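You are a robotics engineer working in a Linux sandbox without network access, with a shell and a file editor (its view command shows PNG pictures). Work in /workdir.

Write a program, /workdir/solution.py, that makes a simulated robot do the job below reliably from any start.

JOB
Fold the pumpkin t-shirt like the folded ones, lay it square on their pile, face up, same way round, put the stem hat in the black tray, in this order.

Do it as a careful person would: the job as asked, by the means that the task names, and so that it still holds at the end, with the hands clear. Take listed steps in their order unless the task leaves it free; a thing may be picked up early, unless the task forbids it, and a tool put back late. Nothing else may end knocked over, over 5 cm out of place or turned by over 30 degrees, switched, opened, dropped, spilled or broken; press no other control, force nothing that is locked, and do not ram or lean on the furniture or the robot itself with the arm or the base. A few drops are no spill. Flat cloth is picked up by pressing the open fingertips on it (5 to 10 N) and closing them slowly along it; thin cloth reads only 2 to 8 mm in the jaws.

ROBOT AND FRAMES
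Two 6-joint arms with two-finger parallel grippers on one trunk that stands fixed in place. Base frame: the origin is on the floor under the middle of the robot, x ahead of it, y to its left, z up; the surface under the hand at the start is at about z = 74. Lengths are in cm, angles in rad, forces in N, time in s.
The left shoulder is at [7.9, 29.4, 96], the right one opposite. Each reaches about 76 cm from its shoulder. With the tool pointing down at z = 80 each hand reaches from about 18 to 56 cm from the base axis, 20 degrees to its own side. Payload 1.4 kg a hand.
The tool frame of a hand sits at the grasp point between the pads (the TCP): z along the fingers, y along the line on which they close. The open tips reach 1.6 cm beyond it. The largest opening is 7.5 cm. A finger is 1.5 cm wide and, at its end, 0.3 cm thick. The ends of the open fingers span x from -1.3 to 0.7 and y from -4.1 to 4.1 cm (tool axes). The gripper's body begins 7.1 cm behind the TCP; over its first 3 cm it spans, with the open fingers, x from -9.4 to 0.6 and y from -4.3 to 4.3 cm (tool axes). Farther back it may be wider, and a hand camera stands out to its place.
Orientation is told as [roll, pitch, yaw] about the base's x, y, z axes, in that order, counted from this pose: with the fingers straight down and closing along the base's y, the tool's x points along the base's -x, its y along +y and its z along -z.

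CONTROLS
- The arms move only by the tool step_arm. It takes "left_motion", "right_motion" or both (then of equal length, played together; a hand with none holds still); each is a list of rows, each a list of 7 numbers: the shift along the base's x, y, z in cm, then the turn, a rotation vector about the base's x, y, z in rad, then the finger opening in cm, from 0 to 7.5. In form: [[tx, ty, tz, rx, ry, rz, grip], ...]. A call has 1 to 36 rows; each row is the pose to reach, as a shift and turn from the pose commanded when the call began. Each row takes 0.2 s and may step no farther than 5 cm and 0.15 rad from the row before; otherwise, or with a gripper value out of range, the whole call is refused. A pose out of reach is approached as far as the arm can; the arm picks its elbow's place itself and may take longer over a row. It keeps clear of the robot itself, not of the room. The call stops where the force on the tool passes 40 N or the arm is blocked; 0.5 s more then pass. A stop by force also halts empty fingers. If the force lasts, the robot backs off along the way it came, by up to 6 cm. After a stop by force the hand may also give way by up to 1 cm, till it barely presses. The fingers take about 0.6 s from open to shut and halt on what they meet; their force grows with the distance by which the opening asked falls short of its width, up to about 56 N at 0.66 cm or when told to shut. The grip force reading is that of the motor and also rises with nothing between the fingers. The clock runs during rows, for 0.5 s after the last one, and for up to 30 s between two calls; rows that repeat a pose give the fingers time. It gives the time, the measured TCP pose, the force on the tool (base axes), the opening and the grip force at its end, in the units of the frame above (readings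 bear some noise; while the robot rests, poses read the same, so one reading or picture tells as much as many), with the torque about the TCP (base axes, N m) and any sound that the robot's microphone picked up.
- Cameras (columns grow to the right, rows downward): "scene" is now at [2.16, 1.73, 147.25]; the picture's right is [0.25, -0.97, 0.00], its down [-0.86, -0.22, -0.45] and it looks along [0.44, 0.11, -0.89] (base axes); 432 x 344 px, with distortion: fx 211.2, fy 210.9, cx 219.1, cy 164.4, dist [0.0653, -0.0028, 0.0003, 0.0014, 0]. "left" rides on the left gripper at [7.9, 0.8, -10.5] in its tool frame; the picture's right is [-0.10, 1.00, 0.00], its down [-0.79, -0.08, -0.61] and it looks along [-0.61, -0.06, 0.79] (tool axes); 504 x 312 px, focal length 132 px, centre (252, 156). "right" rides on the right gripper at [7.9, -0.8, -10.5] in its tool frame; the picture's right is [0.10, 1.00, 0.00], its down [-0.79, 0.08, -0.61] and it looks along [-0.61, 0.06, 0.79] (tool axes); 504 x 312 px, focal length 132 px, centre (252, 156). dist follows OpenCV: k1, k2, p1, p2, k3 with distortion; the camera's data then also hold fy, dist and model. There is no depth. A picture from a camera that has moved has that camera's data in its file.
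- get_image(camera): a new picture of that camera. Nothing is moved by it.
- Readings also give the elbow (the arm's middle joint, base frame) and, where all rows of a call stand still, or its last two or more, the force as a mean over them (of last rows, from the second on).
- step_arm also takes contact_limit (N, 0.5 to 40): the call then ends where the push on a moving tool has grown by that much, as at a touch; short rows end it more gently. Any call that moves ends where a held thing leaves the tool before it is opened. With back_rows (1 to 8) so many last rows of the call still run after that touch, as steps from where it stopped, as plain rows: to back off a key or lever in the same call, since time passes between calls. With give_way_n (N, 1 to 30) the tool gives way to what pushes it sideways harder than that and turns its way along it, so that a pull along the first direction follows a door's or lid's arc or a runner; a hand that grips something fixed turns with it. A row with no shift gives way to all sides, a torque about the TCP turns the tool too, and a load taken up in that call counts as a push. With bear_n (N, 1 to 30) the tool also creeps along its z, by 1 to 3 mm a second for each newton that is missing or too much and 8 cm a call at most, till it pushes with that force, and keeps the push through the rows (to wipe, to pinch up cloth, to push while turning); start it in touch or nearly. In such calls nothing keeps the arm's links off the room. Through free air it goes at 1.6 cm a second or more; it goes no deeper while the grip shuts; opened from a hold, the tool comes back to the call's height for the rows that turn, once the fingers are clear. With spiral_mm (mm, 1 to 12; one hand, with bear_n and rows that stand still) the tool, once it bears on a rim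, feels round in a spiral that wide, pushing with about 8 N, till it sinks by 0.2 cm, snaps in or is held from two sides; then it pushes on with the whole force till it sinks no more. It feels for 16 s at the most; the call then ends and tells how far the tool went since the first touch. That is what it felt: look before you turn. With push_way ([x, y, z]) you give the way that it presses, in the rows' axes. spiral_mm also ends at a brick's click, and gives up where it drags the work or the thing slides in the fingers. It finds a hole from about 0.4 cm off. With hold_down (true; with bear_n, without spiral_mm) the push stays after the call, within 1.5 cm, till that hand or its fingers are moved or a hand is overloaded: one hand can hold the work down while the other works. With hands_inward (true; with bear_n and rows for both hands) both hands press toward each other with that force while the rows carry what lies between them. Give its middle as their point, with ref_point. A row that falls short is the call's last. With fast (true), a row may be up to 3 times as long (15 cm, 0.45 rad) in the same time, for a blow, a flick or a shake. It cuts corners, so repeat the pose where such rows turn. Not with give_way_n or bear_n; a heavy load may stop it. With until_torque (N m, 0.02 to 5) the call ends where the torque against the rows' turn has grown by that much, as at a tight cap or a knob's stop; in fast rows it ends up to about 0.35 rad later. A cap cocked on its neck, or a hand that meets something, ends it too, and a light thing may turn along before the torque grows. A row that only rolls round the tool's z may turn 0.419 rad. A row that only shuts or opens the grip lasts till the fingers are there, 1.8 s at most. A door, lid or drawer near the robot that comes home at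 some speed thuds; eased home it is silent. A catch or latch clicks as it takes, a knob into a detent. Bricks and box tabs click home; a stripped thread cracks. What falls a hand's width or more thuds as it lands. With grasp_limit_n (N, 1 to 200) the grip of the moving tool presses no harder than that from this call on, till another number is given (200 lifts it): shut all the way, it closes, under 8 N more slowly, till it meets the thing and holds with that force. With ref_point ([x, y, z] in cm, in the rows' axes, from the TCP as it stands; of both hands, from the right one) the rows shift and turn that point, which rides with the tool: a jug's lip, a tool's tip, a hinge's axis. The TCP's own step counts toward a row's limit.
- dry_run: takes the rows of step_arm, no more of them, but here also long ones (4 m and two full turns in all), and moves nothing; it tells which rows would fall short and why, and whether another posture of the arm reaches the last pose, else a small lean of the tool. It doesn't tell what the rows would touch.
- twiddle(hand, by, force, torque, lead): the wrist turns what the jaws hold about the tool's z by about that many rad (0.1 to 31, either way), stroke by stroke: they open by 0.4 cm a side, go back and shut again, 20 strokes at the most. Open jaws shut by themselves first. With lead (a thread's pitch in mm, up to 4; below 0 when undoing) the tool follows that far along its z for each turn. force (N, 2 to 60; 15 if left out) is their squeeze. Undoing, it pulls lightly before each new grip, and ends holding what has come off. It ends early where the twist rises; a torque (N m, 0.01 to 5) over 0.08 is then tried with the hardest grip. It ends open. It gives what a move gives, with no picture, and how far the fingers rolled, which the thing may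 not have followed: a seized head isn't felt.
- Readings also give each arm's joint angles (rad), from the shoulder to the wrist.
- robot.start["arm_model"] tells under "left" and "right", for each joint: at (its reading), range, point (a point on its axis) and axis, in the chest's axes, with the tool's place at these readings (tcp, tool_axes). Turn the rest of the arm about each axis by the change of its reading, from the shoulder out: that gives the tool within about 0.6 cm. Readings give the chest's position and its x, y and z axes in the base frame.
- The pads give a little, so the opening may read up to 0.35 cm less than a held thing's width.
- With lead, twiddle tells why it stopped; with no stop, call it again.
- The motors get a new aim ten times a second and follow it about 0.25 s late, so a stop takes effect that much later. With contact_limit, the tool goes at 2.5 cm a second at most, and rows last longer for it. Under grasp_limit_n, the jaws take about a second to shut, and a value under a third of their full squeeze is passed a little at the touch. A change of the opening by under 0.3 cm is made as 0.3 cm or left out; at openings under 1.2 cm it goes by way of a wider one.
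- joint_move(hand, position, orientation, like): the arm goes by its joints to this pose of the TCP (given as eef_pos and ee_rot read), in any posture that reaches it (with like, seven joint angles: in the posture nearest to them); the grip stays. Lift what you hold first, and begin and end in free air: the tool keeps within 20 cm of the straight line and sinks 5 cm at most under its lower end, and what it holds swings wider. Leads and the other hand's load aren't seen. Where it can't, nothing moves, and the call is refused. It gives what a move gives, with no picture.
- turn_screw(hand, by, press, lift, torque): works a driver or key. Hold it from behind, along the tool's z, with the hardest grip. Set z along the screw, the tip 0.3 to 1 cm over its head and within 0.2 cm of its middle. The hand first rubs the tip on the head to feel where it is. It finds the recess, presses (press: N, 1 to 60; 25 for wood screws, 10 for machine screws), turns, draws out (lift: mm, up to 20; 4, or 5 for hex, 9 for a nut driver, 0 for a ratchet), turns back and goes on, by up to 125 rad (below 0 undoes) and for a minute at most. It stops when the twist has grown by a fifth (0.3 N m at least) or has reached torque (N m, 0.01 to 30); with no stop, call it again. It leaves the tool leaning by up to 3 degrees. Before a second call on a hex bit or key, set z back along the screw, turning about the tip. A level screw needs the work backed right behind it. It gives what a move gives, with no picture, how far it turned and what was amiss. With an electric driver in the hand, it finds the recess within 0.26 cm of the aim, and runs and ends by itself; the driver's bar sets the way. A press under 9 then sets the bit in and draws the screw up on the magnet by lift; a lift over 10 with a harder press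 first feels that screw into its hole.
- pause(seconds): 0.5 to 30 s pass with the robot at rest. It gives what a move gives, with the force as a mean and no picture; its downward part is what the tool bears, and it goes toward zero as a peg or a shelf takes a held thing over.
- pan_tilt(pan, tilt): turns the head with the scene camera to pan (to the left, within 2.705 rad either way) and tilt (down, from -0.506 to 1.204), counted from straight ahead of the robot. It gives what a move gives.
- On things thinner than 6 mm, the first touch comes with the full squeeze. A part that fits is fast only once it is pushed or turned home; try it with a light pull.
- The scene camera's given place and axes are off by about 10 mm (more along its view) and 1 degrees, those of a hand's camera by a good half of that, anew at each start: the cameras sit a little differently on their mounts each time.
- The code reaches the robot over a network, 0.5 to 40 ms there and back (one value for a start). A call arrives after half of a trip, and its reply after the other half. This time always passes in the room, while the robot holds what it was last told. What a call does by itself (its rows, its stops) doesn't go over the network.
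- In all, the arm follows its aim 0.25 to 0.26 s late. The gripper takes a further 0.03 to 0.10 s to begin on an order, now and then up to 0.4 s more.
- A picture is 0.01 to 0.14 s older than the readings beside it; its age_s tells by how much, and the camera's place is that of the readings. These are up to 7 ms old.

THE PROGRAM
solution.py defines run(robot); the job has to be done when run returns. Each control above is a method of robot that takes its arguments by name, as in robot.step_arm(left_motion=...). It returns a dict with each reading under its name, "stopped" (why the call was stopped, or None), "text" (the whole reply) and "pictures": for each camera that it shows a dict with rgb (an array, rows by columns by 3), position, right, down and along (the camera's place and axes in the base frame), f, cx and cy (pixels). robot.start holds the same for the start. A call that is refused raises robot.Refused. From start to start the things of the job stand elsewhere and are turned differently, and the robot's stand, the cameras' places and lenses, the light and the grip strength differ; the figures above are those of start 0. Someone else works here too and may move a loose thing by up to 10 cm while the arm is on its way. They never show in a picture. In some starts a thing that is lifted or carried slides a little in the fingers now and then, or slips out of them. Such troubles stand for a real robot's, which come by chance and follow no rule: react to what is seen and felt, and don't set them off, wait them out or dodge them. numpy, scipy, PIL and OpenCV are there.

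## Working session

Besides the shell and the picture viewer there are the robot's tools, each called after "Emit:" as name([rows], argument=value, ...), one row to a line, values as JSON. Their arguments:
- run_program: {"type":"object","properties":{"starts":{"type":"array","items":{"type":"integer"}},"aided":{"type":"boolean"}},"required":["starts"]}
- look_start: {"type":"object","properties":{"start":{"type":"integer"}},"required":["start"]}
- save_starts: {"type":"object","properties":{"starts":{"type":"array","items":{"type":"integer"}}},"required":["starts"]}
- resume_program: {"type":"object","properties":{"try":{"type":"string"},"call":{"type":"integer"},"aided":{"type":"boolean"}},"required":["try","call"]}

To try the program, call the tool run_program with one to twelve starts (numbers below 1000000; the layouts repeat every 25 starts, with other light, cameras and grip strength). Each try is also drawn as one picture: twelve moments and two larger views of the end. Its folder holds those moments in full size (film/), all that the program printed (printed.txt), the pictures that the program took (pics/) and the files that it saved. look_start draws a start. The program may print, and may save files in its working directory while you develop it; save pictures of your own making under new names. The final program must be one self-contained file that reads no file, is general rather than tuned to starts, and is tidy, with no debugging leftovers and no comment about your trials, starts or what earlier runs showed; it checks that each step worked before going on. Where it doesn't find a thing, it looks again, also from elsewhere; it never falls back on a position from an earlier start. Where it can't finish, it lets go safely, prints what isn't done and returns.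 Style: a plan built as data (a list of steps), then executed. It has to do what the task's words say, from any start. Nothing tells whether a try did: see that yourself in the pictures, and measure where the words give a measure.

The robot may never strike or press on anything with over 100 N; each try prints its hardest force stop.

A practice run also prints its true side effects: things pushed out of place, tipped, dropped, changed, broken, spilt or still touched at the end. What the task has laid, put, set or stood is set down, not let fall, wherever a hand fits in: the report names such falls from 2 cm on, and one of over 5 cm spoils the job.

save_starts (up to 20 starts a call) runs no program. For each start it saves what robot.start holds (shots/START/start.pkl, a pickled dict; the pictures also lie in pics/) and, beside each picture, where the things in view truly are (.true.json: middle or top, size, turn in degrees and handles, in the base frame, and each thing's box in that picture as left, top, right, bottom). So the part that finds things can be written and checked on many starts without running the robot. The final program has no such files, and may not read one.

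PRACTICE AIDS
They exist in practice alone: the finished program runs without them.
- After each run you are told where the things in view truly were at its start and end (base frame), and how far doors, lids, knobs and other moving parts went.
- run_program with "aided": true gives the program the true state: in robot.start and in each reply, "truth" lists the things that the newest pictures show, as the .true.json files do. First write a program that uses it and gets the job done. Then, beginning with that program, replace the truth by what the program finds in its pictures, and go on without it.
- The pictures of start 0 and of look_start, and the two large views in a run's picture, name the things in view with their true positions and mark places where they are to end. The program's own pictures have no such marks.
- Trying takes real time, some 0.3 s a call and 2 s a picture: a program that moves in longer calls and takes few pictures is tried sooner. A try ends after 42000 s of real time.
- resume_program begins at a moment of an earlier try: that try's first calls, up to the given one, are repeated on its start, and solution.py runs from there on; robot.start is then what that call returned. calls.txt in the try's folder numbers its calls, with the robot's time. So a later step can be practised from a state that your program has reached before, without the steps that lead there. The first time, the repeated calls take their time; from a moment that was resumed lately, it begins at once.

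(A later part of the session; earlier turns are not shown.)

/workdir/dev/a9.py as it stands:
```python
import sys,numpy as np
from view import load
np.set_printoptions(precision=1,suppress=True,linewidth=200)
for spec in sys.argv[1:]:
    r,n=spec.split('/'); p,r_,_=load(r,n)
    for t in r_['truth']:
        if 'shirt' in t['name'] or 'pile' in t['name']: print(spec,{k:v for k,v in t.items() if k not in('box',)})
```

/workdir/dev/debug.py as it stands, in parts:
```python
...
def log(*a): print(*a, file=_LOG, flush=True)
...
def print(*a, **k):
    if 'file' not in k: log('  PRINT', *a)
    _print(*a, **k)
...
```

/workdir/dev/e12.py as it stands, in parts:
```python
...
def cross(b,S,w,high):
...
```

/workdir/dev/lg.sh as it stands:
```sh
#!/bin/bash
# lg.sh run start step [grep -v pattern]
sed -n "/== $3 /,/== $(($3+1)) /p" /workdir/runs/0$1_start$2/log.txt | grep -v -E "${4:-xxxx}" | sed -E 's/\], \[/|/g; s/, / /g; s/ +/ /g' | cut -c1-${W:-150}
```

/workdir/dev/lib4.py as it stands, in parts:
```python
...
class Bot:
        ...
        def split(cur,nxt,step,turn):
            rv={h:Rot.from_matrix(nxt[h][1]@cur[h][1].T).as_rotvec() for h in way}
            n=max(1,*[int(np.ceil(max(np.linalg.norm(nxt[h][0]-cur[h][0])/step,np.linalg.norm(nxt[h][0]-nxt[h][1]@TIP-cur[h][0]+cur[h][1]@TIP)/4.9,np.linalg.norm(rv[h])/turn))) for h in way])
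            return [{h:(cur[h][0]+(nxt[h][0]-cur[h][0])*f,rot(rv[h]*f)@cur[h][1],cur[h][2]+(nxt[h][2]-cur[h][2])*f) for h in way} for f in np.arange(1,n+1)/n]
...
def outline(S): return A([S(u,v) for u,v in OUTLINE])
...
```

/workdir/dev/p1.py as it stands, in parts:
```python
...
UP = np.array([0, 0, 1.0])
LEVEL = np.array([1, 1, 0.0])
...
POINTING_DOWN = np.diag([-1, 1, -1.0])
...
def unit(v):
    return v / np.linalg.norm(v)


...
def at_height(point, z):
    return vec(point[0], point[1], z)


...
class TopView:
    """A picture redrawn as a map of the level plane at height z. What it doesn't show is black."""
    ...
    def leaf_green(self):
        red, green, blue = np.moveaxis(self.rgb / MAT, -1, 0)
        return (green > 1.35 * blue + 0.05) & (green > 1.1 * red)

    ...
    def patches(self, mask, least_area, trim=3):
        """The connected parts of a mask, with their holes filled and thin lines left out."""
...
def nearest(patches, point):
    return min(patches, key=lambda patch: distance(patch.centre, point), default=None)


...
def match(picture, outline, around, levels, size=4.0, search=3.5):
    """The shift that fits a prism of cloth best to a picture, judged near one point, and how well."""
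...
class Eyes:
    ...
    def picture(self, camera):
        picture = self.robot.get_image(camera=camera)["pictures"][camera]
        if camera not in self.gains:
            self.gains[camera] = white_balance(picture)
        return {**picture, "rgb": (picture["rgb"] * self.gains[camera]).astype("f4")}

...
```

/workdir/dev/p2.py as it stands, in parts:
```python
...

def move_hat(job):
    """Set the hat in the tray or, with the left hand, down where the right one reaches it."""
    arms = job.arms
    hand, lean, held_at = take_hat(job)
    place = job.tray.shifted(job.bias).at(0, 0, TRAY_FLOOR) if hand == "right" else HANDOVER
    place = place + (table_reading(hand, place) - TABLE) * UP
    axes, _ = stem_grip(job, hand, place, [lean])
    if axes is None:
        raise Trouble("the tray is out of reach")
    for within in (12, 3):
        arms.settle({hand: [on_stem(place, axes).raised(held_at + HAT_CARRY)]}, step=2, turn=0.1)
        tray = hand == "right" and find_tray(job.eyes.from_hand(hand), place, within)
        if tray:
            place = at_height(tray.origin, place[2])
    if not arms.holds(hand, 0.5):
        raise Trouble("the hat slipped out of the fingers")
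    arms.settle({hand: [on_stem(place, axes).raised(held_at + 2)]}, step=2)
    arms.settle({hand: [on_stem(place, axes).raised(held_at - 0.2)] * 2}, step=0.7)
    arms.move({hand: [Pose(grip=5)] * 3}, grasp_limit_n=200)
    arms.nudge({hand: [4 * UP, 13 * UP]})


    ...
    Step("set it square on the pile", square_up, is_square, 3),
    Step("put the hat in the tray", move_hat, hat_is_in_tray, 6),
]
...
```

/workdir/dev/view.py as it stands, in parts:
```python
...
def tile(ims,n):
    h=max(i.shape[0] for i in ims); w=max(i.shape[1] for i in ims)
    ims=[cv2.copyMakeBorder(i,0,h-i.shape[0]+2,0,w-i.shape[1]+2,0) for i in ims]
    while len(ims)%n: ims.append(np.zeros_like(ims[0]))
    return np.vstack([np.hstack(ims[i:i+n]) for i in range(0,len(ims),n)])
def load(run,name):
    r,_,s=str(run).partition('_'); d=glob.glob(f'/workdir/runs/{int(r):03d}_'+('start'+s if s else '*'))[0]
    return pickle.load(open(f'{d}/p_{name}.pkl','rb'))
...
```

View /workdir/v/o.png

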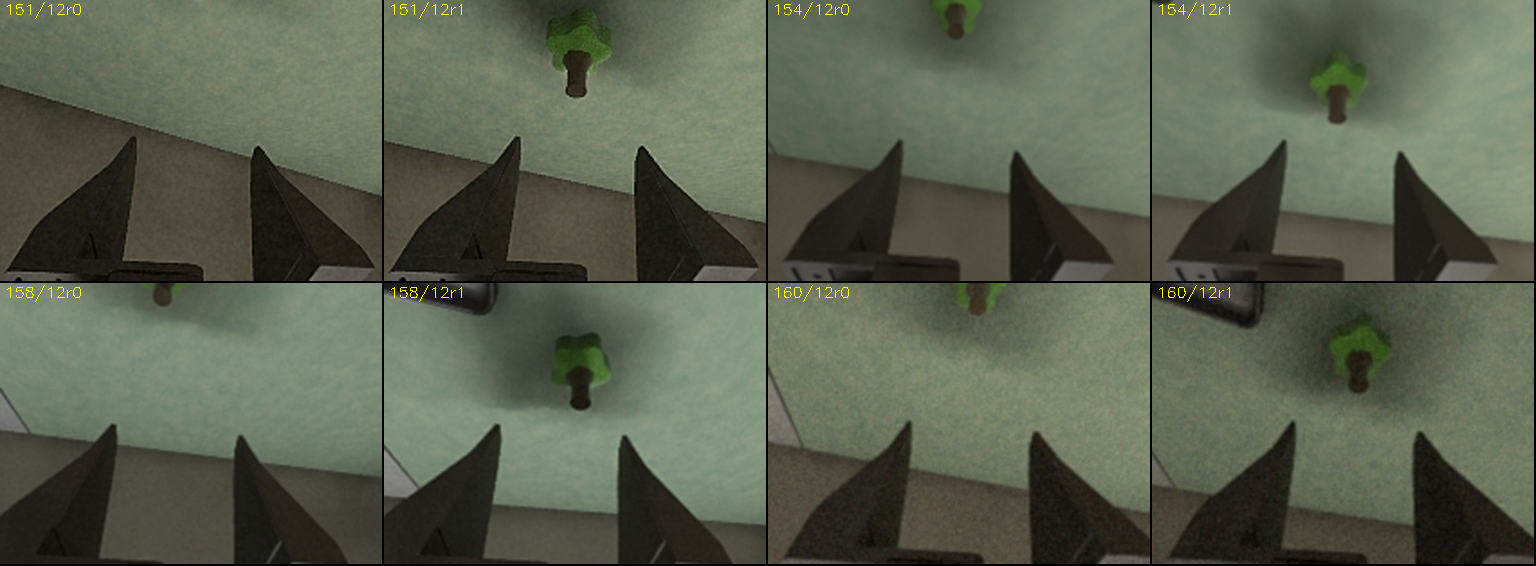

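```bash
cd /workdir/dev; cat view.py; python3 a9.py 28_151/S12 | grep -A12 -i "hat" | head -30; ls -d ../runs/*_start* | sed 's/.*runs\///' | cut -d_ -f1 | uniq -c | tr '\n' ' '; grep -l "== 12" ../runs/*/log.txt | wc -l; grep -c "pic 12r" ../runs/02[3-8]*/log.txt | grep -v ":0"
```

```text
import numpy as np, cv2, pickle, sys, glob, os
def project(p,P):
    d=np.asarray(P,float)-p['position']; z=d@p['along']; x=d@p['right']/z; y=d@p['down']/z
    if 'dist' in p:
        k1,k2,p1,p2,k3=p['dist']; r=x*x+y*y; s=1+k1*r+k2*r*r+k3*r**3
        x,y=x*s+2*p1*x*y+p2*(r+2*x*x),y*s+p1*(r+2*y*y)+2*p2*x*y
    u=p['cx']+p['f']*x; v=p['cy']+p.get('fy',p['f'])*y
    return np.where(z>0,u,-1),np.where(z>0,v,-1)
def top(p,z=74.3,x=(12,72),y=(-42,52),s=8,grid=True):
    X,Y=np.meshgrid(np.arange(x[1],x[0],-1/s),np.arange(y[1],y[0],-1/s),indexing='ij')
    u,v=project(p,np.stack([X,Y,np.full_like(X,z)],-1))
    im=cv2.remap(np.ascontiguousarray(p['rgb'][:,:,::-1]),u.astype('f4'),v.astype('f4'),cv2.INTER_CUBIC)
    if grid:
        for a in range(int(np.ceil(x[0]/10))*10,x[1],10):
            cv2.putText(im,str(a),(0,int((x[1]-a)*s)+4),0,.4,(255,255,255),1)
            for b in range(int(np.ceil(y[0]/10))*10,y[1],10):
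                cv2.drawMarker(im,(int((y[1]-b)*s),int((x[1]-a)*s)),(255,255,255),0,5)
                cv2.putText(im,str(b),(int((y[1]-b)*s)-8,10),0,.4,(255,255,255),1)
    return im
def tile(ims,n):
    h=max(i.shape[0] for i in ims); w=max(i.shape[1] for i in ims)
    ims=[cv2.copyMakeBorder(i,0,h-i.shape[0]+2,0,w-i.shape[1]+2,0) for i in ims]
    while len(ims)%n: ims.append(np.zeros_like(ims[0]))
    return np.vstack([np.hstack(ims[i:i+n]) for i in range(0,len(ims),n)])
def load(run,name):
    r,_,s=str(run).partition('_'); d=glob.glob(f'/workdir/runs/{int(r):03d}_'+('start'+s if s else '*'))[0]
    return pickle.load(open(f'{d}/p_{name}.pkl','rb'))
if __name__=='__main__':
    # view.py run cols name[:t] ...   (t: top view)
    run=sys.argv[1]; ims=[]
    for n in sys.argv[3:]:
        name,*o=n.split(':'); p,r,_=load(run,name)
        if o and o[0]=='t':
            im=top(p,z=float(o[1]) if len(o)>1 else 74.3,s=5.4)
            for t in r.get('truth',[]):
                if t['name']=='pumpkin t-shirt':
                    for c in t['own_corners']+[t['neck']]: cv2.circle(im,(int((52-c[1])*5.4),int((72-c[0])*5.4)),2,(255,0,0),-1)
        elif o and o[0]=='z': im=cv2.resize(p['rgb'][60:216,126:378,::-1],None,fx=2,fy=2,interpolation=cv2.INTER_CUBIC)
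        else: im=np.ascontiguousarray(p['rgb'][:,:,::-1])
        im=cv2.convertScaleAbs(im,alpha=1.25)
        cv2.putText(im,name,(20,im.shape[0]-8),0,.6,(0,255,255),1); ims.append(im)
    cv2.imwrite('/workdir/v/o.png',tile(ims,int(sys.argv[2])))
      1 002       1 003       4 004       1 005       2 006       2 007       2 008      10 009       1 010       1 011       7 012       8 013      12 014      12 015       1 016       1 017       1 018       1 019      12 020      12 021       1 022       1 023      12 024       1 025       1 026      12 027      12 028 11
../runs/028_start150/log.txt:4
../runs/028_start151/log.txt:12
../runs/028_start152/log.txt:4
../runs/028_start153/log.txt:5
../runs/028_start154/log.txt:12
../runs/028_start155/log.txt:4
../runs/028_start157/log.txt:5
../runs/028_start158/log.txt:6
../runs/028_start159/log.txt:6
../runs/028_start160/log.txt:8
../runs/028_start161/log.txt:5
```

```bash
cd /workdir/dev; python3 - <<'E'
from view import *
p,r,l=load('28_151','12r1')
for t in r['truth']: print(t)
ims=[]
for s in (150,151,152,153,154,155,157,158,159,160,161):
    for n in ('12r1',):
        p,r,l=load(f'28_{s}',n)
        im=p['rgb'][50:130,215:290,::-1]
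        im=cv2.resize(im,None,fx=4,fy=4,interpolation=cv2.INTER_CUBIC); im=(255*(im/255.)**.7).astype('u1'); cv2.putText(im,str(s),(4,14),0,.5,(0,255,255),1); ims.append(im)
for s in (150,151,152,153):
    import re
    L=open(f'/workdir/runs/028_start{s}/log.txt').read(); N=re.findall(r'pic (12r\d+)',L)
    p,r,l=load(f'28_{s}',N[-1])
    im=p['rgb'][100:180,215:290,::-1]
    im=cv2.resize(im,None,fx=4,fy=4,interpolation=cv2.INTER_CUBIC); im=(255*(im/255.)**.7).astype('u1'); cv2.putText(im,str(s),(4,14),0,.5,(0,255,255),1); ims.append(im)
cv2.imwrite('/workdir/v/o.png',tile(ims,5))
E
grep -h "pic 1[01]r\|take_hat" ../runs/024_start*/log.txt | head -5; grep -l take_hat ../runs/*/log.txt | wc -l;  grep -l take_hat ../runs/*/log.txt | tr '\n' ' ' | sed 's/..\/runs\///g; s/\/log.txt//g'
```

```text
{'name': 'pumpkin t-shirt', 'centre': [26.9, -10.5, 79.3], 'corners': [[20.3, -1.1, 80.5], [18.2, -19.5, 79.1], [35.1, -20.0, 79.2], [35.7, -2.3, 80.4]], 'top_z': 82.1, 'own_corners': [[34.5, -7.1, 79.2], [34.4, -17.0, 78.6], [28.0, -6.9, 79.1], [29.1, -12.8, 78.6]], 'lies_open': 0.28, 'neck': [36.6, -10.6, 78.2]}
{'name': 'stem hat', 'centre': [57.7, 2.3, 76.3], 'size': [4.8, 4.8, 4.6], 'yaw': -64.0, 'tilt': 0, 'foot_top_z': [74.0, 78.6]}
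{'name': 'tray', 'top': [47.7, -16.5, 74.4], 'size': [9.4, 9.4], 'yaw': -90.0}
{'name': 'black tray', 'centre': [47.7, -16.5, 74.9], 'size': [10.0, 10.0, 1.8], 'yaw': -90.0, 'tilt': 0, 'foot_top_z': [74.0, 75.8]}
{'name': 'blue plug', 'centre': [40.2, 54.6, 74.7], 'size': [1.4, 1.4, 5.0], 'yaw': 90.0, 'tilt': 90, 'foot_top_z': [74.0, 75.4]}
{'name': 'folded pumpkin t-shirt', 'centre': [28.0, -11.1, 77.0], 'size': [18.0, 19.9, 2.0], 'yaw': -90.0, 'tilt': 0, 'foot_top_z': [76.0, 78.1]}
{'name': 'folded pumpkin t-shirt', 'centre': [28.6, -11.7, 75.0], 'size': [18.0, 19.9, 2.0], 'yaw': -93.0, 'tilt': 0, 'foot_top_z': [73.7, 76.2]}
{'name': 'yellow plug', 'centre': [44.2, 61.6, 74.7], 'size': [1.4, 1.4, 5.0], 'yaw': 90.0, 'tilt': 90, 'foot_top_z': [74.0, 75.4]}
{'name': 'red plug', 'centre': [48.2, 54.3, 74.7], 'size': [1.4, 1.4, 6.6], 'yaw': 90.0, 'tilt': 90, 'foot_top_z': [74.0, 75.4]}
{'name': 'black plug', 'centre': [36.2, 75.3, 74.7], 'size': [1.4, 1.4, 4.6], 'yaw': 90.0, 'tilt': 90, 'foot_top_z': [74.0, 75.4]}
215 [264] take_hat r[64. -7.1 88.5][0 -40 22] F[2 0 2] o7.01/0 
216 pic 10r0 [62.2, -5.8, 76.3] 0
217 [265] take_hat r[63.3 -5.5 81.3][0 -36 22] F[2 0 -1] o7.01/0 
218 pic 10r1 [62.2, -5.8, 76.3] 0
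219 [266] take_hat r[63.6 -5.2 79.5][0 -37 22] F[0 -1 1] o7.01/0 
29
020_start50 020_start54 020_start55 020_start56 020_start59 021_start81 021_start85 024_start100 024_start101 024_start102 024_start103 024_start104 024_start105 024_start106 024_start107 024_start108 024_start110 024_start111 028_start150 028_start151 028_start152 028_start153 028_start154 028_start155 028_start157 028_start158 028_start159 028_start160 028_start161 
```

View /workdir/v/o.png

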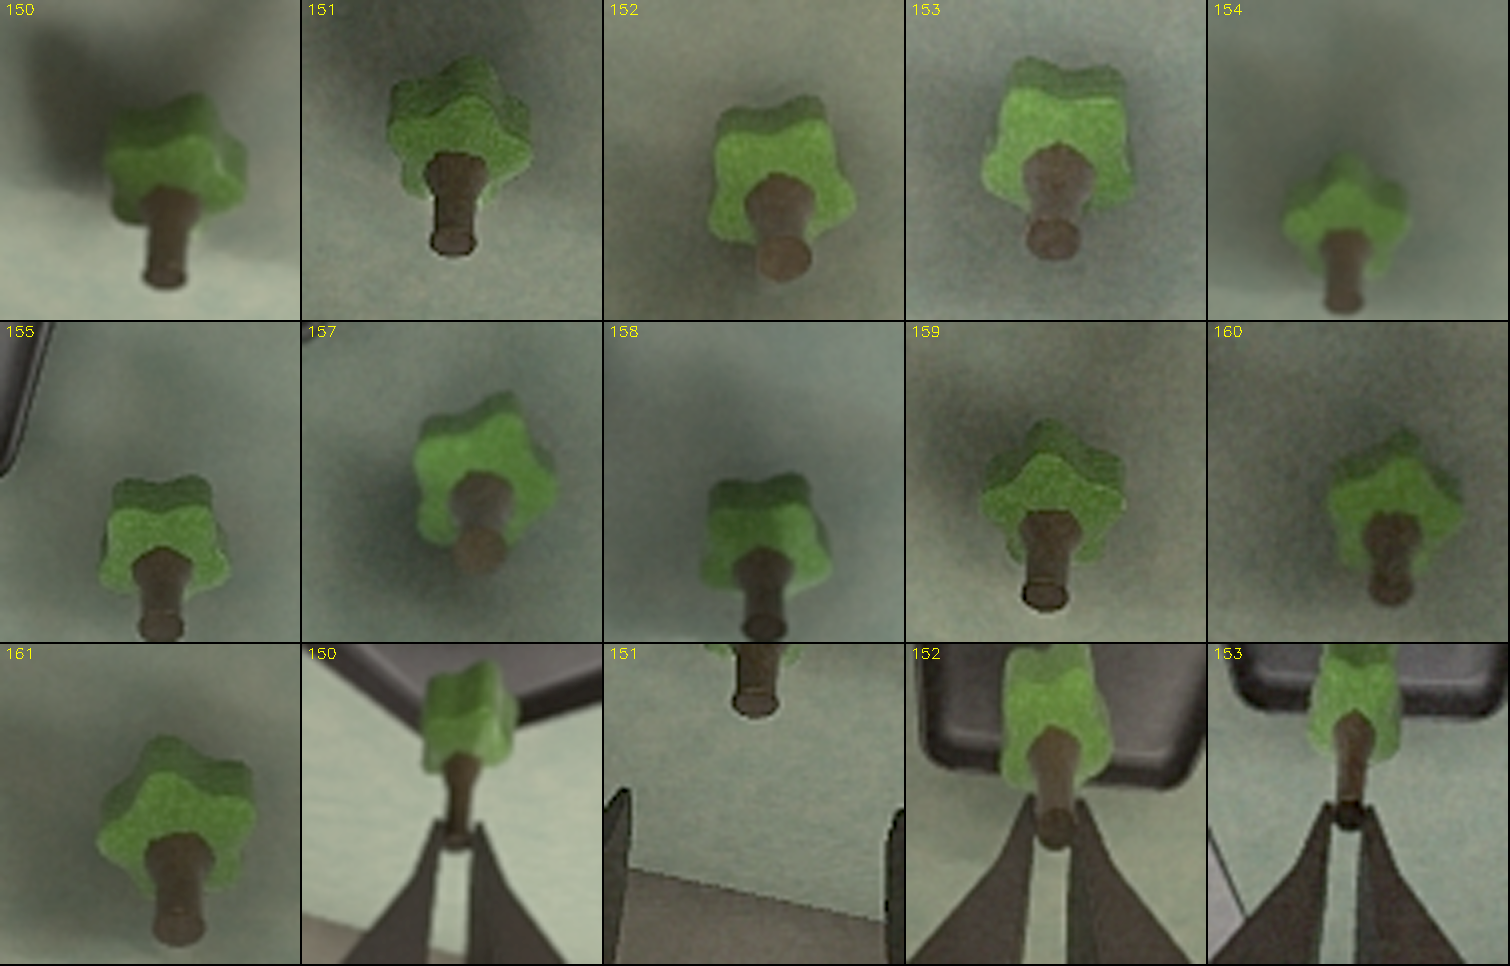

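```bash
cd /workdir/dev; cat t2.py | head -20; cat > h1.py <<'E'
import re,glob,pickle,sys
from p1 import *
np.set_printoptions(precision=2,suppress=True,linewidth=200)
def hat3(picture, near, W=4.55, H=1.2):
    view = TopView(picture, near[2] + H, near, 8, 0.1)
    P=[p for p in view.patches(view.leaf_green(), 4)]
    if not P: return None
    p=nearest(P,near)
    eye=picture['position']
    across=unit(picture['right']*LEVEL)
    w=np.ptp(p.outline@across)+0.1
    mid,rad=cv2.minEnclosingCircle(p.outline[:,:2].astype('f4'))
    c=at_height(mid,view.z)
    c=eye+(c-eye)*W/w
    return c-H*UP,w,rad
for d in sorted(glob.glob('/workdir/runs/02[48]_start*')):
    L=open(d+'/log.txt').read()
    if 'take_hat' not in L: continue
    k=re.search(r'== (\d+) put the hat',L)[1]
    st=pickle.load(open(f'{d}/state{k}.pkl','rb'))
    L=L[L.index('put the hat'):]; print(d[-12:])
    n=0
    for line in L.split('\n'):
        m=re.match(r'\d+ pic (\d+)([rl])(\d+) (.*)',line)
        if 'move_hat' in line or 'Trouble' in line: break
        if m:
            hand='right' if m[2]=='r' else 'left'
            p,r,l=pickle.load(open(f'{d}/p_{m[1]}{m[2]}{m[3]}.pkl','rb'))
            axes=Rotation.from_euler('xyz',l[hand+'_ee_rot']).as_matrix()@POINTING_DOWN
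            p={**p,'rgb':(p['rgb']*st['gains'][hand]).astype('f4'),'position':p['position']+axes@st['mount'][hand]}
            t=np.array(eval(re.sub(r'[, ]+',',',re.search(r'\[.*?\]',m[4])[0]))); t[2]=74.5
            o=hat3(p,t)
            if o: c=o[0]; print('   ',m[3],'true',t[:2],'est',c,'w %.2f r %.2f'%o[1:], 'mount',st['mount'][hand])
        m=re.search(r'take_hat r\[(.*?)\]\[(.*?)\].*o([\d.]+)/(\d+)',line)
        if m and float(m[3])<3 and n%2==0:
            tip=np.array(m[1].split(),float); ax=Rotation.from_euler('xyz',np.array(m[2].split(),float),degrees=True).as_matrix()@POINTING_DOWN
            f=unit(ax[:,2]*LEVEL); print('      shut tip fwd %.2f side %.2f up %.2f'%((tip-c)@f,(tip-c)@np.cross(UP,f),tip[2]-c[2]),'lean',m[2].split()[1],'open',m[3])
        if m and float(m[3])<3: n+=1
E
python3 h1.py
```

```text
from view import *
import p1; from p1 import *
def pic(spec,n):
    p,r,_=load(spec,n); return {**p,'rgb':(p['rgb']*white_balance(p)).astype('f4')},r
ims=[]
for spec in sys.argv[1:]:
  p0,r=pic(spec,'S8'); P=[t for t in r['truth'] if t['name'].startswith('folded')][0]
  pile=find_pile(p0,vec(*P['centre']))
  for name in os.environ.get('N','11s0,11s2').split(','):
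    try: p,r=pic(spec,name)
    except Exception: continue
    T=[t for t in r['truth'] if t['name']=='pumpkin t-shirt'][0]
    st=nearest(cloth_patches(p,7.7),pile.centre)
    if not st.shows_face: print(spec,'no face'); continue
    f,q=match_face(pile,st)
    print(spec,name,'pile deg',pile.frame.deg,'true',P['yaw']+90,'shift',np.round(pile.frame.local(f.origin),1),'turn',f.deg-pile.frame.deg,'q',round(float(q),2),'true mid',np.round(Frame(vec(*P['centre']),P['yaw']+90).local(T['centre']),1))
    im=np.zeros((200,200,3),'u1')
    for pts,fr,c in((pile.printed,pile.frame,1),(st.printed,f,2)):
        u,v=fr.local(pts); 
        for a,b in zip(u,v): im[int(80-a*7):int(80-a*7)+2,int(100-b*7):int(100-b*7)+2,c]=255
024_start100
    0 true [62.2 -5.8] est [62.39 -5.47 73.74] w 4.36 r 2.42 mount [-0.11 -0.57 -0.72]
    1 true [62.2 -5.8] est [62.43 -5.55 73.63] w 4.23 r 2.52 mount [-0.11 -0.57 -0.72]
      shut tip fwd 0.58 side -0.07 up 3.07 lean -36 open 1.69
024_start101
024_start102
    0 true [ 56.  -11.6] est [ 57.72 -10.39  74.37] w 4.52 r 2.46 mount [ 0.77  0.83 -0.92]
    1 true [ 56.  -11.6] est [ 57.08 -10.31  74.13] w 4.44 r 2.52 mount [ 0.77  0.83 -0.92]
      shut tip fwd 1.13 side 0.16 up 2.87 lean -23 open 0.0
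      shut tip fwd 1.35 side 0.19 up 2.57 lean -23 open 0.0
024_start103
    0 true [ 60.7 -19.6] est [ 62.6  -18.37  73.54] w 4.34 r 2.41 mount [ 0.63  0.02 -0.39]
    1 true [ 60.7 -19.6] est [ 61.6  -18.7   73.76] w 4.29 r 2.47 mount [ 0.63  0.02 -0.39]
    2 true [ 60.7 -19.6] est [ 61.62 -18.83  73.74] w 4.25 r 2.61 mount [ 0.63  0.02 -0.39]
      shut tip fwd 1.30 side 0.01 up 3.66 lean -30 open 0.0
      shut tip fwd 0.99 side -0.04 up 2.96 lean -29 open 0.0
024_start104
    0 true [ 55.1 -15.7] est [ 54.4  -16.67  73.37] w 4.31 r 2.31 mount [-0.04  0.32  0.9 ]
    1 true [ 55.1 -15.7] est [ 54.54 -16.34  73.14] w 4.13 r 2.29 mount [-0.04  0.32  0.9 ]
      shut tip fwd 0.04 side -0.07 up 3.76 lean -21 open 1.16
024_start105
    0 true [ 52.9 -11.2] est [ 52.94 -11.44  73.36] w 4.31 r 2.29 mount [ 0.39 -0.29  0.28]
    1 true [ 52.9 -11.2] est [ 52.75 -11.46  73.65] w 4.30 r 2.32 mount [ 0.39 -0.29  0.28]
      shut tip fwd 0.57 side 0.00 up 3.15 lean -22 open 1.19
024_start106
    0 true [58.6 -9.2] est [58.73 -8.22 74.97] w 4.66 r 2.63 mount [-1.02  1.04  0.77]
    1 true [58.6 -9.2] est [58.4  -8.36 74.78] w 4.65 r 2.64 mount [-1.02  1.04  0.77]
      shut tip fwd 1.43 side -0.21 up 1.62 lean -29 open 0.0
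      shut tip fwd 2.10 side -0.17 up 2.12 lean -28 open 0.0
024_start107
    0 true [52.7 -5.8] est [53.58 -3.6  74.15] w 4.48 r 2.41 mount [ 0.28 -0.52 -0.17]
    1 true [52.7 -5.8] est [53.4  -3.75 74.39] w 4.52 r 2.44 mount [ 0.28 -0.52 -0.17]
      shut tip fwd 0.97 side -0.09 up 2.41 lean -20 open 0.0
      shut tip fwd 1.41 side -0.10 up 2.51 lean -20 open 0.0
024_start108
    0 true [ 60.3 -15.6] est [ 60.7  -17.18  73.81] w 4.39 r 2.35 mount [0. 0. 0.]
    1 true [ 60.3 -15.6] est [ 60.57 -17.03  73.71] w 4.28 r 2.47 mount [0. 0. 0.]
      shut tip fwd 0.57 side -0.01 up 2.69 lean -27 open 1.29
024_start110
    0 true [ 56.9 -14.4] est [ 56.58 -14.59  73.72] w 4.39 r 2.32 mount [ 0.28 -0.18  0.12]
    1 true [ 56.9 -14.4] est [ 56.61 -14.59  73.74] w 4.31 r 2.44 mount [ 0.28 -0.18  0.12]
      shut tip fwd 0.52 side 0.04 up 2.76 lean -21 open 1.33
024_start111
    0 true [ 63.7 -19.2] est [ 65.13 -18.82  74.3 ] w 4.50 r 2.73 mount [ 0.04  0.24 -0.39]
    1 true [ 63.7 -19.2] est [ 64.07 -18.29  74.64] w 4.61 r 2.86 mount [ 0.04  0.24 -0.39]
    2 true [ 63.7 -19.2] est [ 64.1  -18.26  74.48] w 4.54 r 2.82 mount [ 0.04  0.24 -0.39]
      shut tip fwd 2.04 side 0.13 up 3.52 lean -35 open 0.0
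      shut tip fwd 2.04 side 0.13 up 2.82 lean -35 open 0.0
028_start150
    0 true [62.2 -5.8] est [62.66 -5.21 73.24] w 4.26 r 2.39 mount [ 0.37 -0.24 -0.23]
    1 true [62.2 -5.8] est [62.43 -5.52 73.46] w 4.16 r 2.54 mount [ 0.37 -0.24 -0.23]
      shut tip fwd -0.28 side -0.08 up 5.64 lean -37 open 0.0
      shut tip fwd -0.19 side -0.12 up 4.84 lean -36 open 1.12
028_start151
    0 true [57.7  2.3] est [57.66  1.46 73.51] w 4.32 r 2.40 mount [-0.41 -0.2  -0.14]
    1 true [57.7  2.3] est [57.83  1.21 73.59] w 4.24 r 2.44 mount [-0.41 -0.2  -0.14]
      shut tip fwd -0.50 side -0.17 up 4.21 lean -35 open 0.0
      shut tip fwd 0.17 side -0.23 up 4.81 lean -35 open 0.0
028_start152
    0 true [ 56.  -11.6] est [ 57.32 -10.88  75.72] w 4.83 r 2.61 mount [-0.75  0.16  0.58]
    1 true [ 56.  -11.6] est [ 56.87 -10.67  75.16] w 4.77 r 2.62 mount [-0.75  0.16  0.58]
      shut tip fwd 0.78 side 0.01 up 2.84 lean -20 open 1.15
028_start153
    0 true [ 60.7 -19.6] est [ 62.05 -18.92  75.04] w 4.67 r 2.57 mount [-0.66  0.26  0.4 ]
    1 true [ 60.7 -19.6] est [ 61.38 -19.    74.58] w 4.58 r 2.54 mount [-0.66  0.26  0.4 ]
    2 true [ 60.7 -19.6] est [ 61.13 -19.05  74.71] w 4.63 r 2.68 mount [-0.66  0.26  0.4 ]
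      shut tip fwd 0.81 side 0.10 up 3.89 lean -26 open 1.09
028_start154
    0 true [ 55.1 -15.7] est [ 54.34 -16.82  73.25] w 4.32 r 2.18 mount [ 0.16  0.01 -0.5 ]
    1 true [ 55.1 -15.7] est [ 54.6 -16.7  73. ] w 4.13 r 2.23 mount [ 0.16  0.01 -0.5 ]
      shut tip fwd -0.88 side -0.16 up 4.50 lean -21 open 0.0
      shut tip fwd -0.34 side -0.11 up 4.40 lean -21 open 0.0
028_start155
    0 true [ 52.9 -11.2] est [ 52.79 -11.47  73.73] w 4.39 r 2.28 mount [0.14 0.07 0.55]
    1 true [ 52.9 -11.2] est [ 52.82 -11.33  73.53] w 4.26 r 2.35 mount [0.14 0.07 0.55]
      shut tip fwd -0.23 side 0.01 up 3.97 lean -21 open 1.18
028_start157
    0 true [52.7 -5.8] est [53.89 -3.8  74.75] w 4.60 r 2.47 mount [-0.91 -0.1   0.57]
    1 true [52.7 -5.8] est [53.26 -4.15 74.36] w 4.51 r 2.46 mount [-0.91 -0.1   0.57]
    2 true [52.7 -5.8] est [53.07 -4.23 74.29] w 4.48 r 2.50 mount [-0.91 -0.1   0.57]
      shut tip fwd 0.49 side -0.00 up 4.11 lean -20 open 1.14
028_start158
    0 true [ 60.3 -15.6] est [ 60.53 -17.41  73.9 ] w 4.42 r 2.35 mount [0. 0. 0.]
    1 true [ 60.3 -15.6] est [ 60.45 -17.14  73.59] w 4.27 r 2.40 mount [0. 0. 0.]
      shut tip fwd -0.67 side -0.01 up 4.01 lean -22 open 0.0
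      shut tip fwd -0.18 side -0.12 up 4.01 lean -23 open 0.0
028_start159
    0 true [55.5  1.6] est [55.47  2.27 74.36] w 4.52 r 2.55 mount [ 0.17  0.56 -0.25]
    1 true [55.5  1.7] est [55.04  2.41 74.06] w 4.40 r 2.67 mount [ 0.17  0.56 -0.25]
    2 true [56.9 10.3] est [55.78  9.58 74.97] w 4.74 r 2.68 mount [ 0.17  0.56 -0.25]
    3 true [56.9 10.3] est [56.2  10.34 74.41] w 4.51 r 2.41 mount [ 0.17  0.56 -0.25]
      shut tip fwd 0.32 side 0.08 up 3.19 lean -43 open 1.2
028_start160
    0 true [ 56.9 -14.4] est [ 56.89 -14.47  73.41] w 4.33 r 2.28 mount [-0.47 -0.8   0.34]
    1 true [ 56.9 -14.4] est [ 56.68 -14.62  73.62] w 4.29 r 2.41 mount [-0.47 -0.8   0.34]
      shut tip fwd -0.26 side -0.21 up 4.28 lean -20 open 0.0
      shut tip fwd -0.04 side -0.17 up 3.88 lean -20 open 0.0
028_start161
    0 true [ 63.7 -19.2] est [ 65.43 -18.76  74.05] w 4.45 r 2.62 mount [-0.07 -0.12  0.45]
    1 true [ 63.7 -19.2] est [ 64.35 -18.4   74.43] w 4.52 r 2.72 mount [-0.07 -0.12  0.45]
    2 true [ 63.7 -19.2] est [ 64.36 -18.36  74.38] w 4.50 r 2.73 mount [-0.07 -0.12  0.45]
      shut tip fwd 0.20 side -0.28 up 3.32 lean -28 open 1.22
```

```bash
cd /workdir/dev; for s in 102 107 111; do sed -n '/put the hat/,$p' ../runs/024_start$s/log.txt | grep -v "rise\|park" | cut -c1-150 | head -19; done
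```

```text
== 10 put the hat in the tray (call 192) bias [ 0.1 -2.2]
193 pic 10s0 [56.0, -11.6, 76.3] 0
  > find_tray [ 47.75 -24.5 ]
194 pic 10s1 [56.0, -11.6, 76.3] 0
  > find_hat [55.9  -9.94 74.  ]
195 [250] come r[56.8 -11.9 88.7][-1 -23 20] F[-3 -1 -1] o7.01/0 
196 [251] take_hat r[56.2 -12. 88.3][-1 -21 20] F[0 0 0] o7.01/0 
197 pic 10r0 [56.0, -11.6, 76.3] 0
  > find_hat [ 58.05 -10.26  74.  ]
198 [252] take_hat r[58.4 -10.1 81.5][-1 -23 21] F[1 1 0] o7.01/0 
199 pic 10r1 [56.0, -11.6, 76.3] 0
  > find_hat [ 57.36 -10.17  74.  ]
200 [252] take_hat r[58.2 -10. 78.3][-1 -23 21] F[1 0 1] o7.01/0 
201 [253] take_hat r[58. -9.9 77. ][-1 -23 21] F[1 0 0] o7.01/0 
202 [258] take_hat r[58.1 -9.8 77. ][-1 -23 21] F[-1 -2 0] o0.0/26 
203 [260] take_hat r[57.5 -10.1 78.8][-1 -21 21] F[-1 0 -1] o0.0/25 
204 [261] take_hat r[57.6 -10.1 79.4][-1 -21 21] F[0 0 0] o7.01/0 
205 [262] take_hat r[58.7 -9.6 77.5][-1 -24 21] F[1 0 1] o7.01/0 
206 [267] take_hat r[58.3 -9.7 76.7][-1 -23 21] F[-3 -1 1] o0.0/24 
== 10 put the hat in the tray (call 208) bias [-0.7  2.1]
209 pic 10s0 [52.7, -5.8, 76.3] 0
  > find_tray [ 49.  -18.5]
210 pic 10s1 [52.7, -5.8, 76.3] 0
  > find_hat [53.87 -7.6  74.  ]
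211 [261] come r[54. -5.4 89.2][0 -23 28] F[-4 -2 -1] o7.0/0 
212 [262] take_hat r[53.4 -5.4 88.3][0 -21 27] F[-1 -2 0] o7.0/0 
213 pic 10r0 [52.7, -5.8, 76.3] 0
  > find_hat [53.76 -3.42 74.  ]
214 [263] take_hat r[54.4 -3.1 81.1][0 -20 27] F[-4 -3 0] o7.0/0 
215 pic 10r1 [52.7, -5.8, 76.3] 0
  > find_hat [53.67 -3.71 74.  ]
216 [264] take_hat r[54.2 -3.2 78.2][0 -20 27] F[-1 -1 1] o7.0/0 
217 [264] take_hat r[54.2 -3.3 77. ][0 -20 27] F[0 0 0] o7.0/0 
218 [269] take_hat r[54.3 -3.4 76.8][0 -20 27] F[1 1 1] o0.0/36 
219 [270] take_hat r[53.7 -3.8 78.7][0 -19 27] F[-1 0 -1] o0.0/34 
220 [272] take_hat r[53.8 -3.8 79.1][0 -19 27] F[0 0 0] o7.02/0 
221 [273] take_hat r[54.8 -3.2 77.4][0 -20 27] F[-2 -2 1] o7.02/0 
222 [278] take_hat r[54.7 -3.2 76.9][0 -20 27] F[0 0 0] o0.0/0 
== 10 put the hat in the tray (call 178) bias [-1.5 -0.9]
179 pic 10s0 [63.7, -19.2, 76.3] 0
  > find_tray [ 53.75 -33.  ]
180 pic 10s1 [63.7, -19.2, 76.3] 0
  > find_hat [ 64.51 -20.51  74.  ]
181 [227] come r[63.8 -21.7 88.9][-1 -32 9] F[-5 -1 -2] o7.02/0 
182 [228] take_hat r[63.8 -21.3 89.1][-1 -32 9] F[-3 0 0] o7.02/0 
183 pic 10r0 [63.7, -19.2, 76.3] 0
  > find_hat [ 65.53 -18.68  74.  ]
184 [228] take_hat r[66.1 -18.6 80.9][-1 -34 11] F[-4 -1 0] o7.02/0 
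185 pic 10r1 [63.7, -19.2, 76.3] 0
  > find_hat [ 64.89 -18.04  74.  ]
186 [229] take_hat r[66.1 -17.8 80.9][-1 -34 11] F[-2 -1 1] o7.02/0 
187 pic 10r2 [63.7, -19.2, 76.3] 0
  > find_hat [ 64.76 -18.07  74.  ]
188 [230] take_hat r[65.4 -17.9 77.8][-1 -33 11] F[2 1 0] o7.02/0 
189 [231] take_hat r[65.8 -17.8 78. ][-1 -34 11] F[-2 -1 0] o7.02/0 
190 [236] take_hat r[66.1 -17.8 78. ][-1 -35 11] F[0 0 1] o0.0/11 
191 [237] take_hat r[65.5 -18. 79.6][-2 -33 11] F[-1 0 -2] o0.0/12 
```

```bash
cd /workdir/dev; cat mv.py; python3 mv.py 3 28_156/S6:t,7s0:t,S7:t 27_131/S6:t,7s0:t,S7:t; W=200 ./lg.sh 27 131 7 "rise|park" | head -12;  W=200 ./lg.sh 28 156 6 "rise|park" | tail -12
```

```text
# mv.py cols run/name[:t|:z] ...
from view import *
ims=[]
for n in sys.argv[2:]:
    run,n=n.split('/')
    for m in n.split(','):
        name,*o=m.split(':')
        try: p,r,_=load(run,name)
        except Exception as e: print('missing',run,name); continue
        if o and o[0]=='t':
            im=top(p,z=float(o[1]) if len(o)>1 else 74.3,s=5.4,x=(14,72))
            for t in r.get('truth',[]):
                if t['name']=='pumpkin t-shirt':
                    for c in t['own_corners']+[t['neck']]: cv2.circle(im,(int((52-c[1])*5.4),int((72-c[0])*5.4)),2,(255,0,0),-1)
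        elif o and o[0]=='z': im=cv2.resize(p['rgb'][60:216,126:378,::-1],None,fx=2,fy=2,interpolation=cv2.INTER_CUBIC)
        else: im=np.ascontiguousarray(p['rgb'][:,:,::-1])
        im=cv2.convertScaleAbs(im,alpha=1.2)
        cv2.putText(im,run+'/'+name,(20,im.shape[0]-8),0,.5,(0,255,255),1); ims.append(im)
cv2.imwrite('/workdir/v/o.png',tile(ims,int(sys.argv[1])) if ims else np.zeros((20,20,3),'u1'))
== 7 turn the folded shirt round (call 98) bias [-0.7 -2.5]
99 [117] come l[35.5 18.9 81.8][0 0 72] F[-1 1 0] o7.37/0 
100 [118] drag l[36.8 18.7 77.8][-1 0 72] F[-2 0 0] o7.37/0 
101 [120] press l[36.8 18.7 74.7][-1 0 72] F[0 -1 3] o7.37/0 
102 [126] drag l[41.8 16.7 75.1][-1 5 -110] F[-1 2 11] o7.32/0 
103 [127] lift l[41.6 16.7 77.5][-1 1 -112] F[-1 -1 -1] o7.37/0 
104 [128] drag l[41.4 16.9 82.3][-1 1 -112] F[1 0 0] o7.37/0 
105 [131] turn_packet l[41.5 16.8 86. ][0 0 -21] F[-3 1 1] o7.37/0 
107 pic 7s0 [[31.6 23.1 74.2|40.0 3.8 74.2|41.2 18.6 74.5|40.0 15.5 76.0]] [33.3 11.5 74.2] 77.7
108 [136] come l[42. 14.5 81.9][-1 0 -10] F[-3 0 0] o7.4/0 
109 [137] drag l[42.3 14.3 77.6][-1 0 -10] F[-1 0 1] o7.4/0 
110 [139] press l[42.3 14.3 75. ][-1 0 -10] F[0 0 3] o7.4/0 
89 pic 6l6 [[35.6 12.9 79.8|37.2 27.3 80.6|32.5 20.4 75.7|39.2 21.1 75.8]] [46.2 20.4 74.2] 82.0
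 > match [-1.2 0.1] q0.97 at [45.02 26.29]
90 pic 6r6 [[35.6 12.9 79.8|37.2 27.3 80.6|32.5 20.4 75.7|39.2 21.1 75.8]] [46.2 20.4 74.2] 82.0
 > match [0.4 0. ] q0.91 at [44.71 14.85]
91 [105] carry l[39.3 27. 76.7][1 -34 -96] F[-1 0 1] o0.38/50 r[38.9 13.7 77.8][-1 -35 85] F[-1 -1 2] o0.41/38 
92 pic 6l7 [[39.2 13.2 77.3|39.1 27.5 77.4|33.5 20.1 75.8|40.0 21.6 74.9]] [46.5 20.9 74.2] 78.8
93 [107] release l[41.2 28.8 81.3][-1 -34 -95] F[0 -1 0] o2.54/0 r[40.8 10.9 81.6][0 -33 84] F[1 2 0] o2.48/0 
94 pic 6l8 [[41.9 13.2 77.4|41.5 28.3 77.6|33.3 20.1 75.8|39.9 21.6 75.0]] [46.6 20.9 74.2] 78.5
95 [108] let_fall l[38.9 35.3 84.4][-2 -31 -91] F[1 0 -1] o2.54/0 r[37.1 5.2 84.7][0 -32 84] F[2 2 0] o2.48/0 
98 pic 6s1 [[41.9 13.2 77.4|41.5 28.3 77.6|33.3 20.1 75.8|39.9 21.6 75.0]] [46.6 20.9 74.2] 78.5
 > after: True shirt [23.96 20.24] -5.4 box [34.46 19.08] -2.0 [19.63 18.44 0.98]
== 7 turn the folded shirt round (call 98) bias [ 2.1 -0.3]
```

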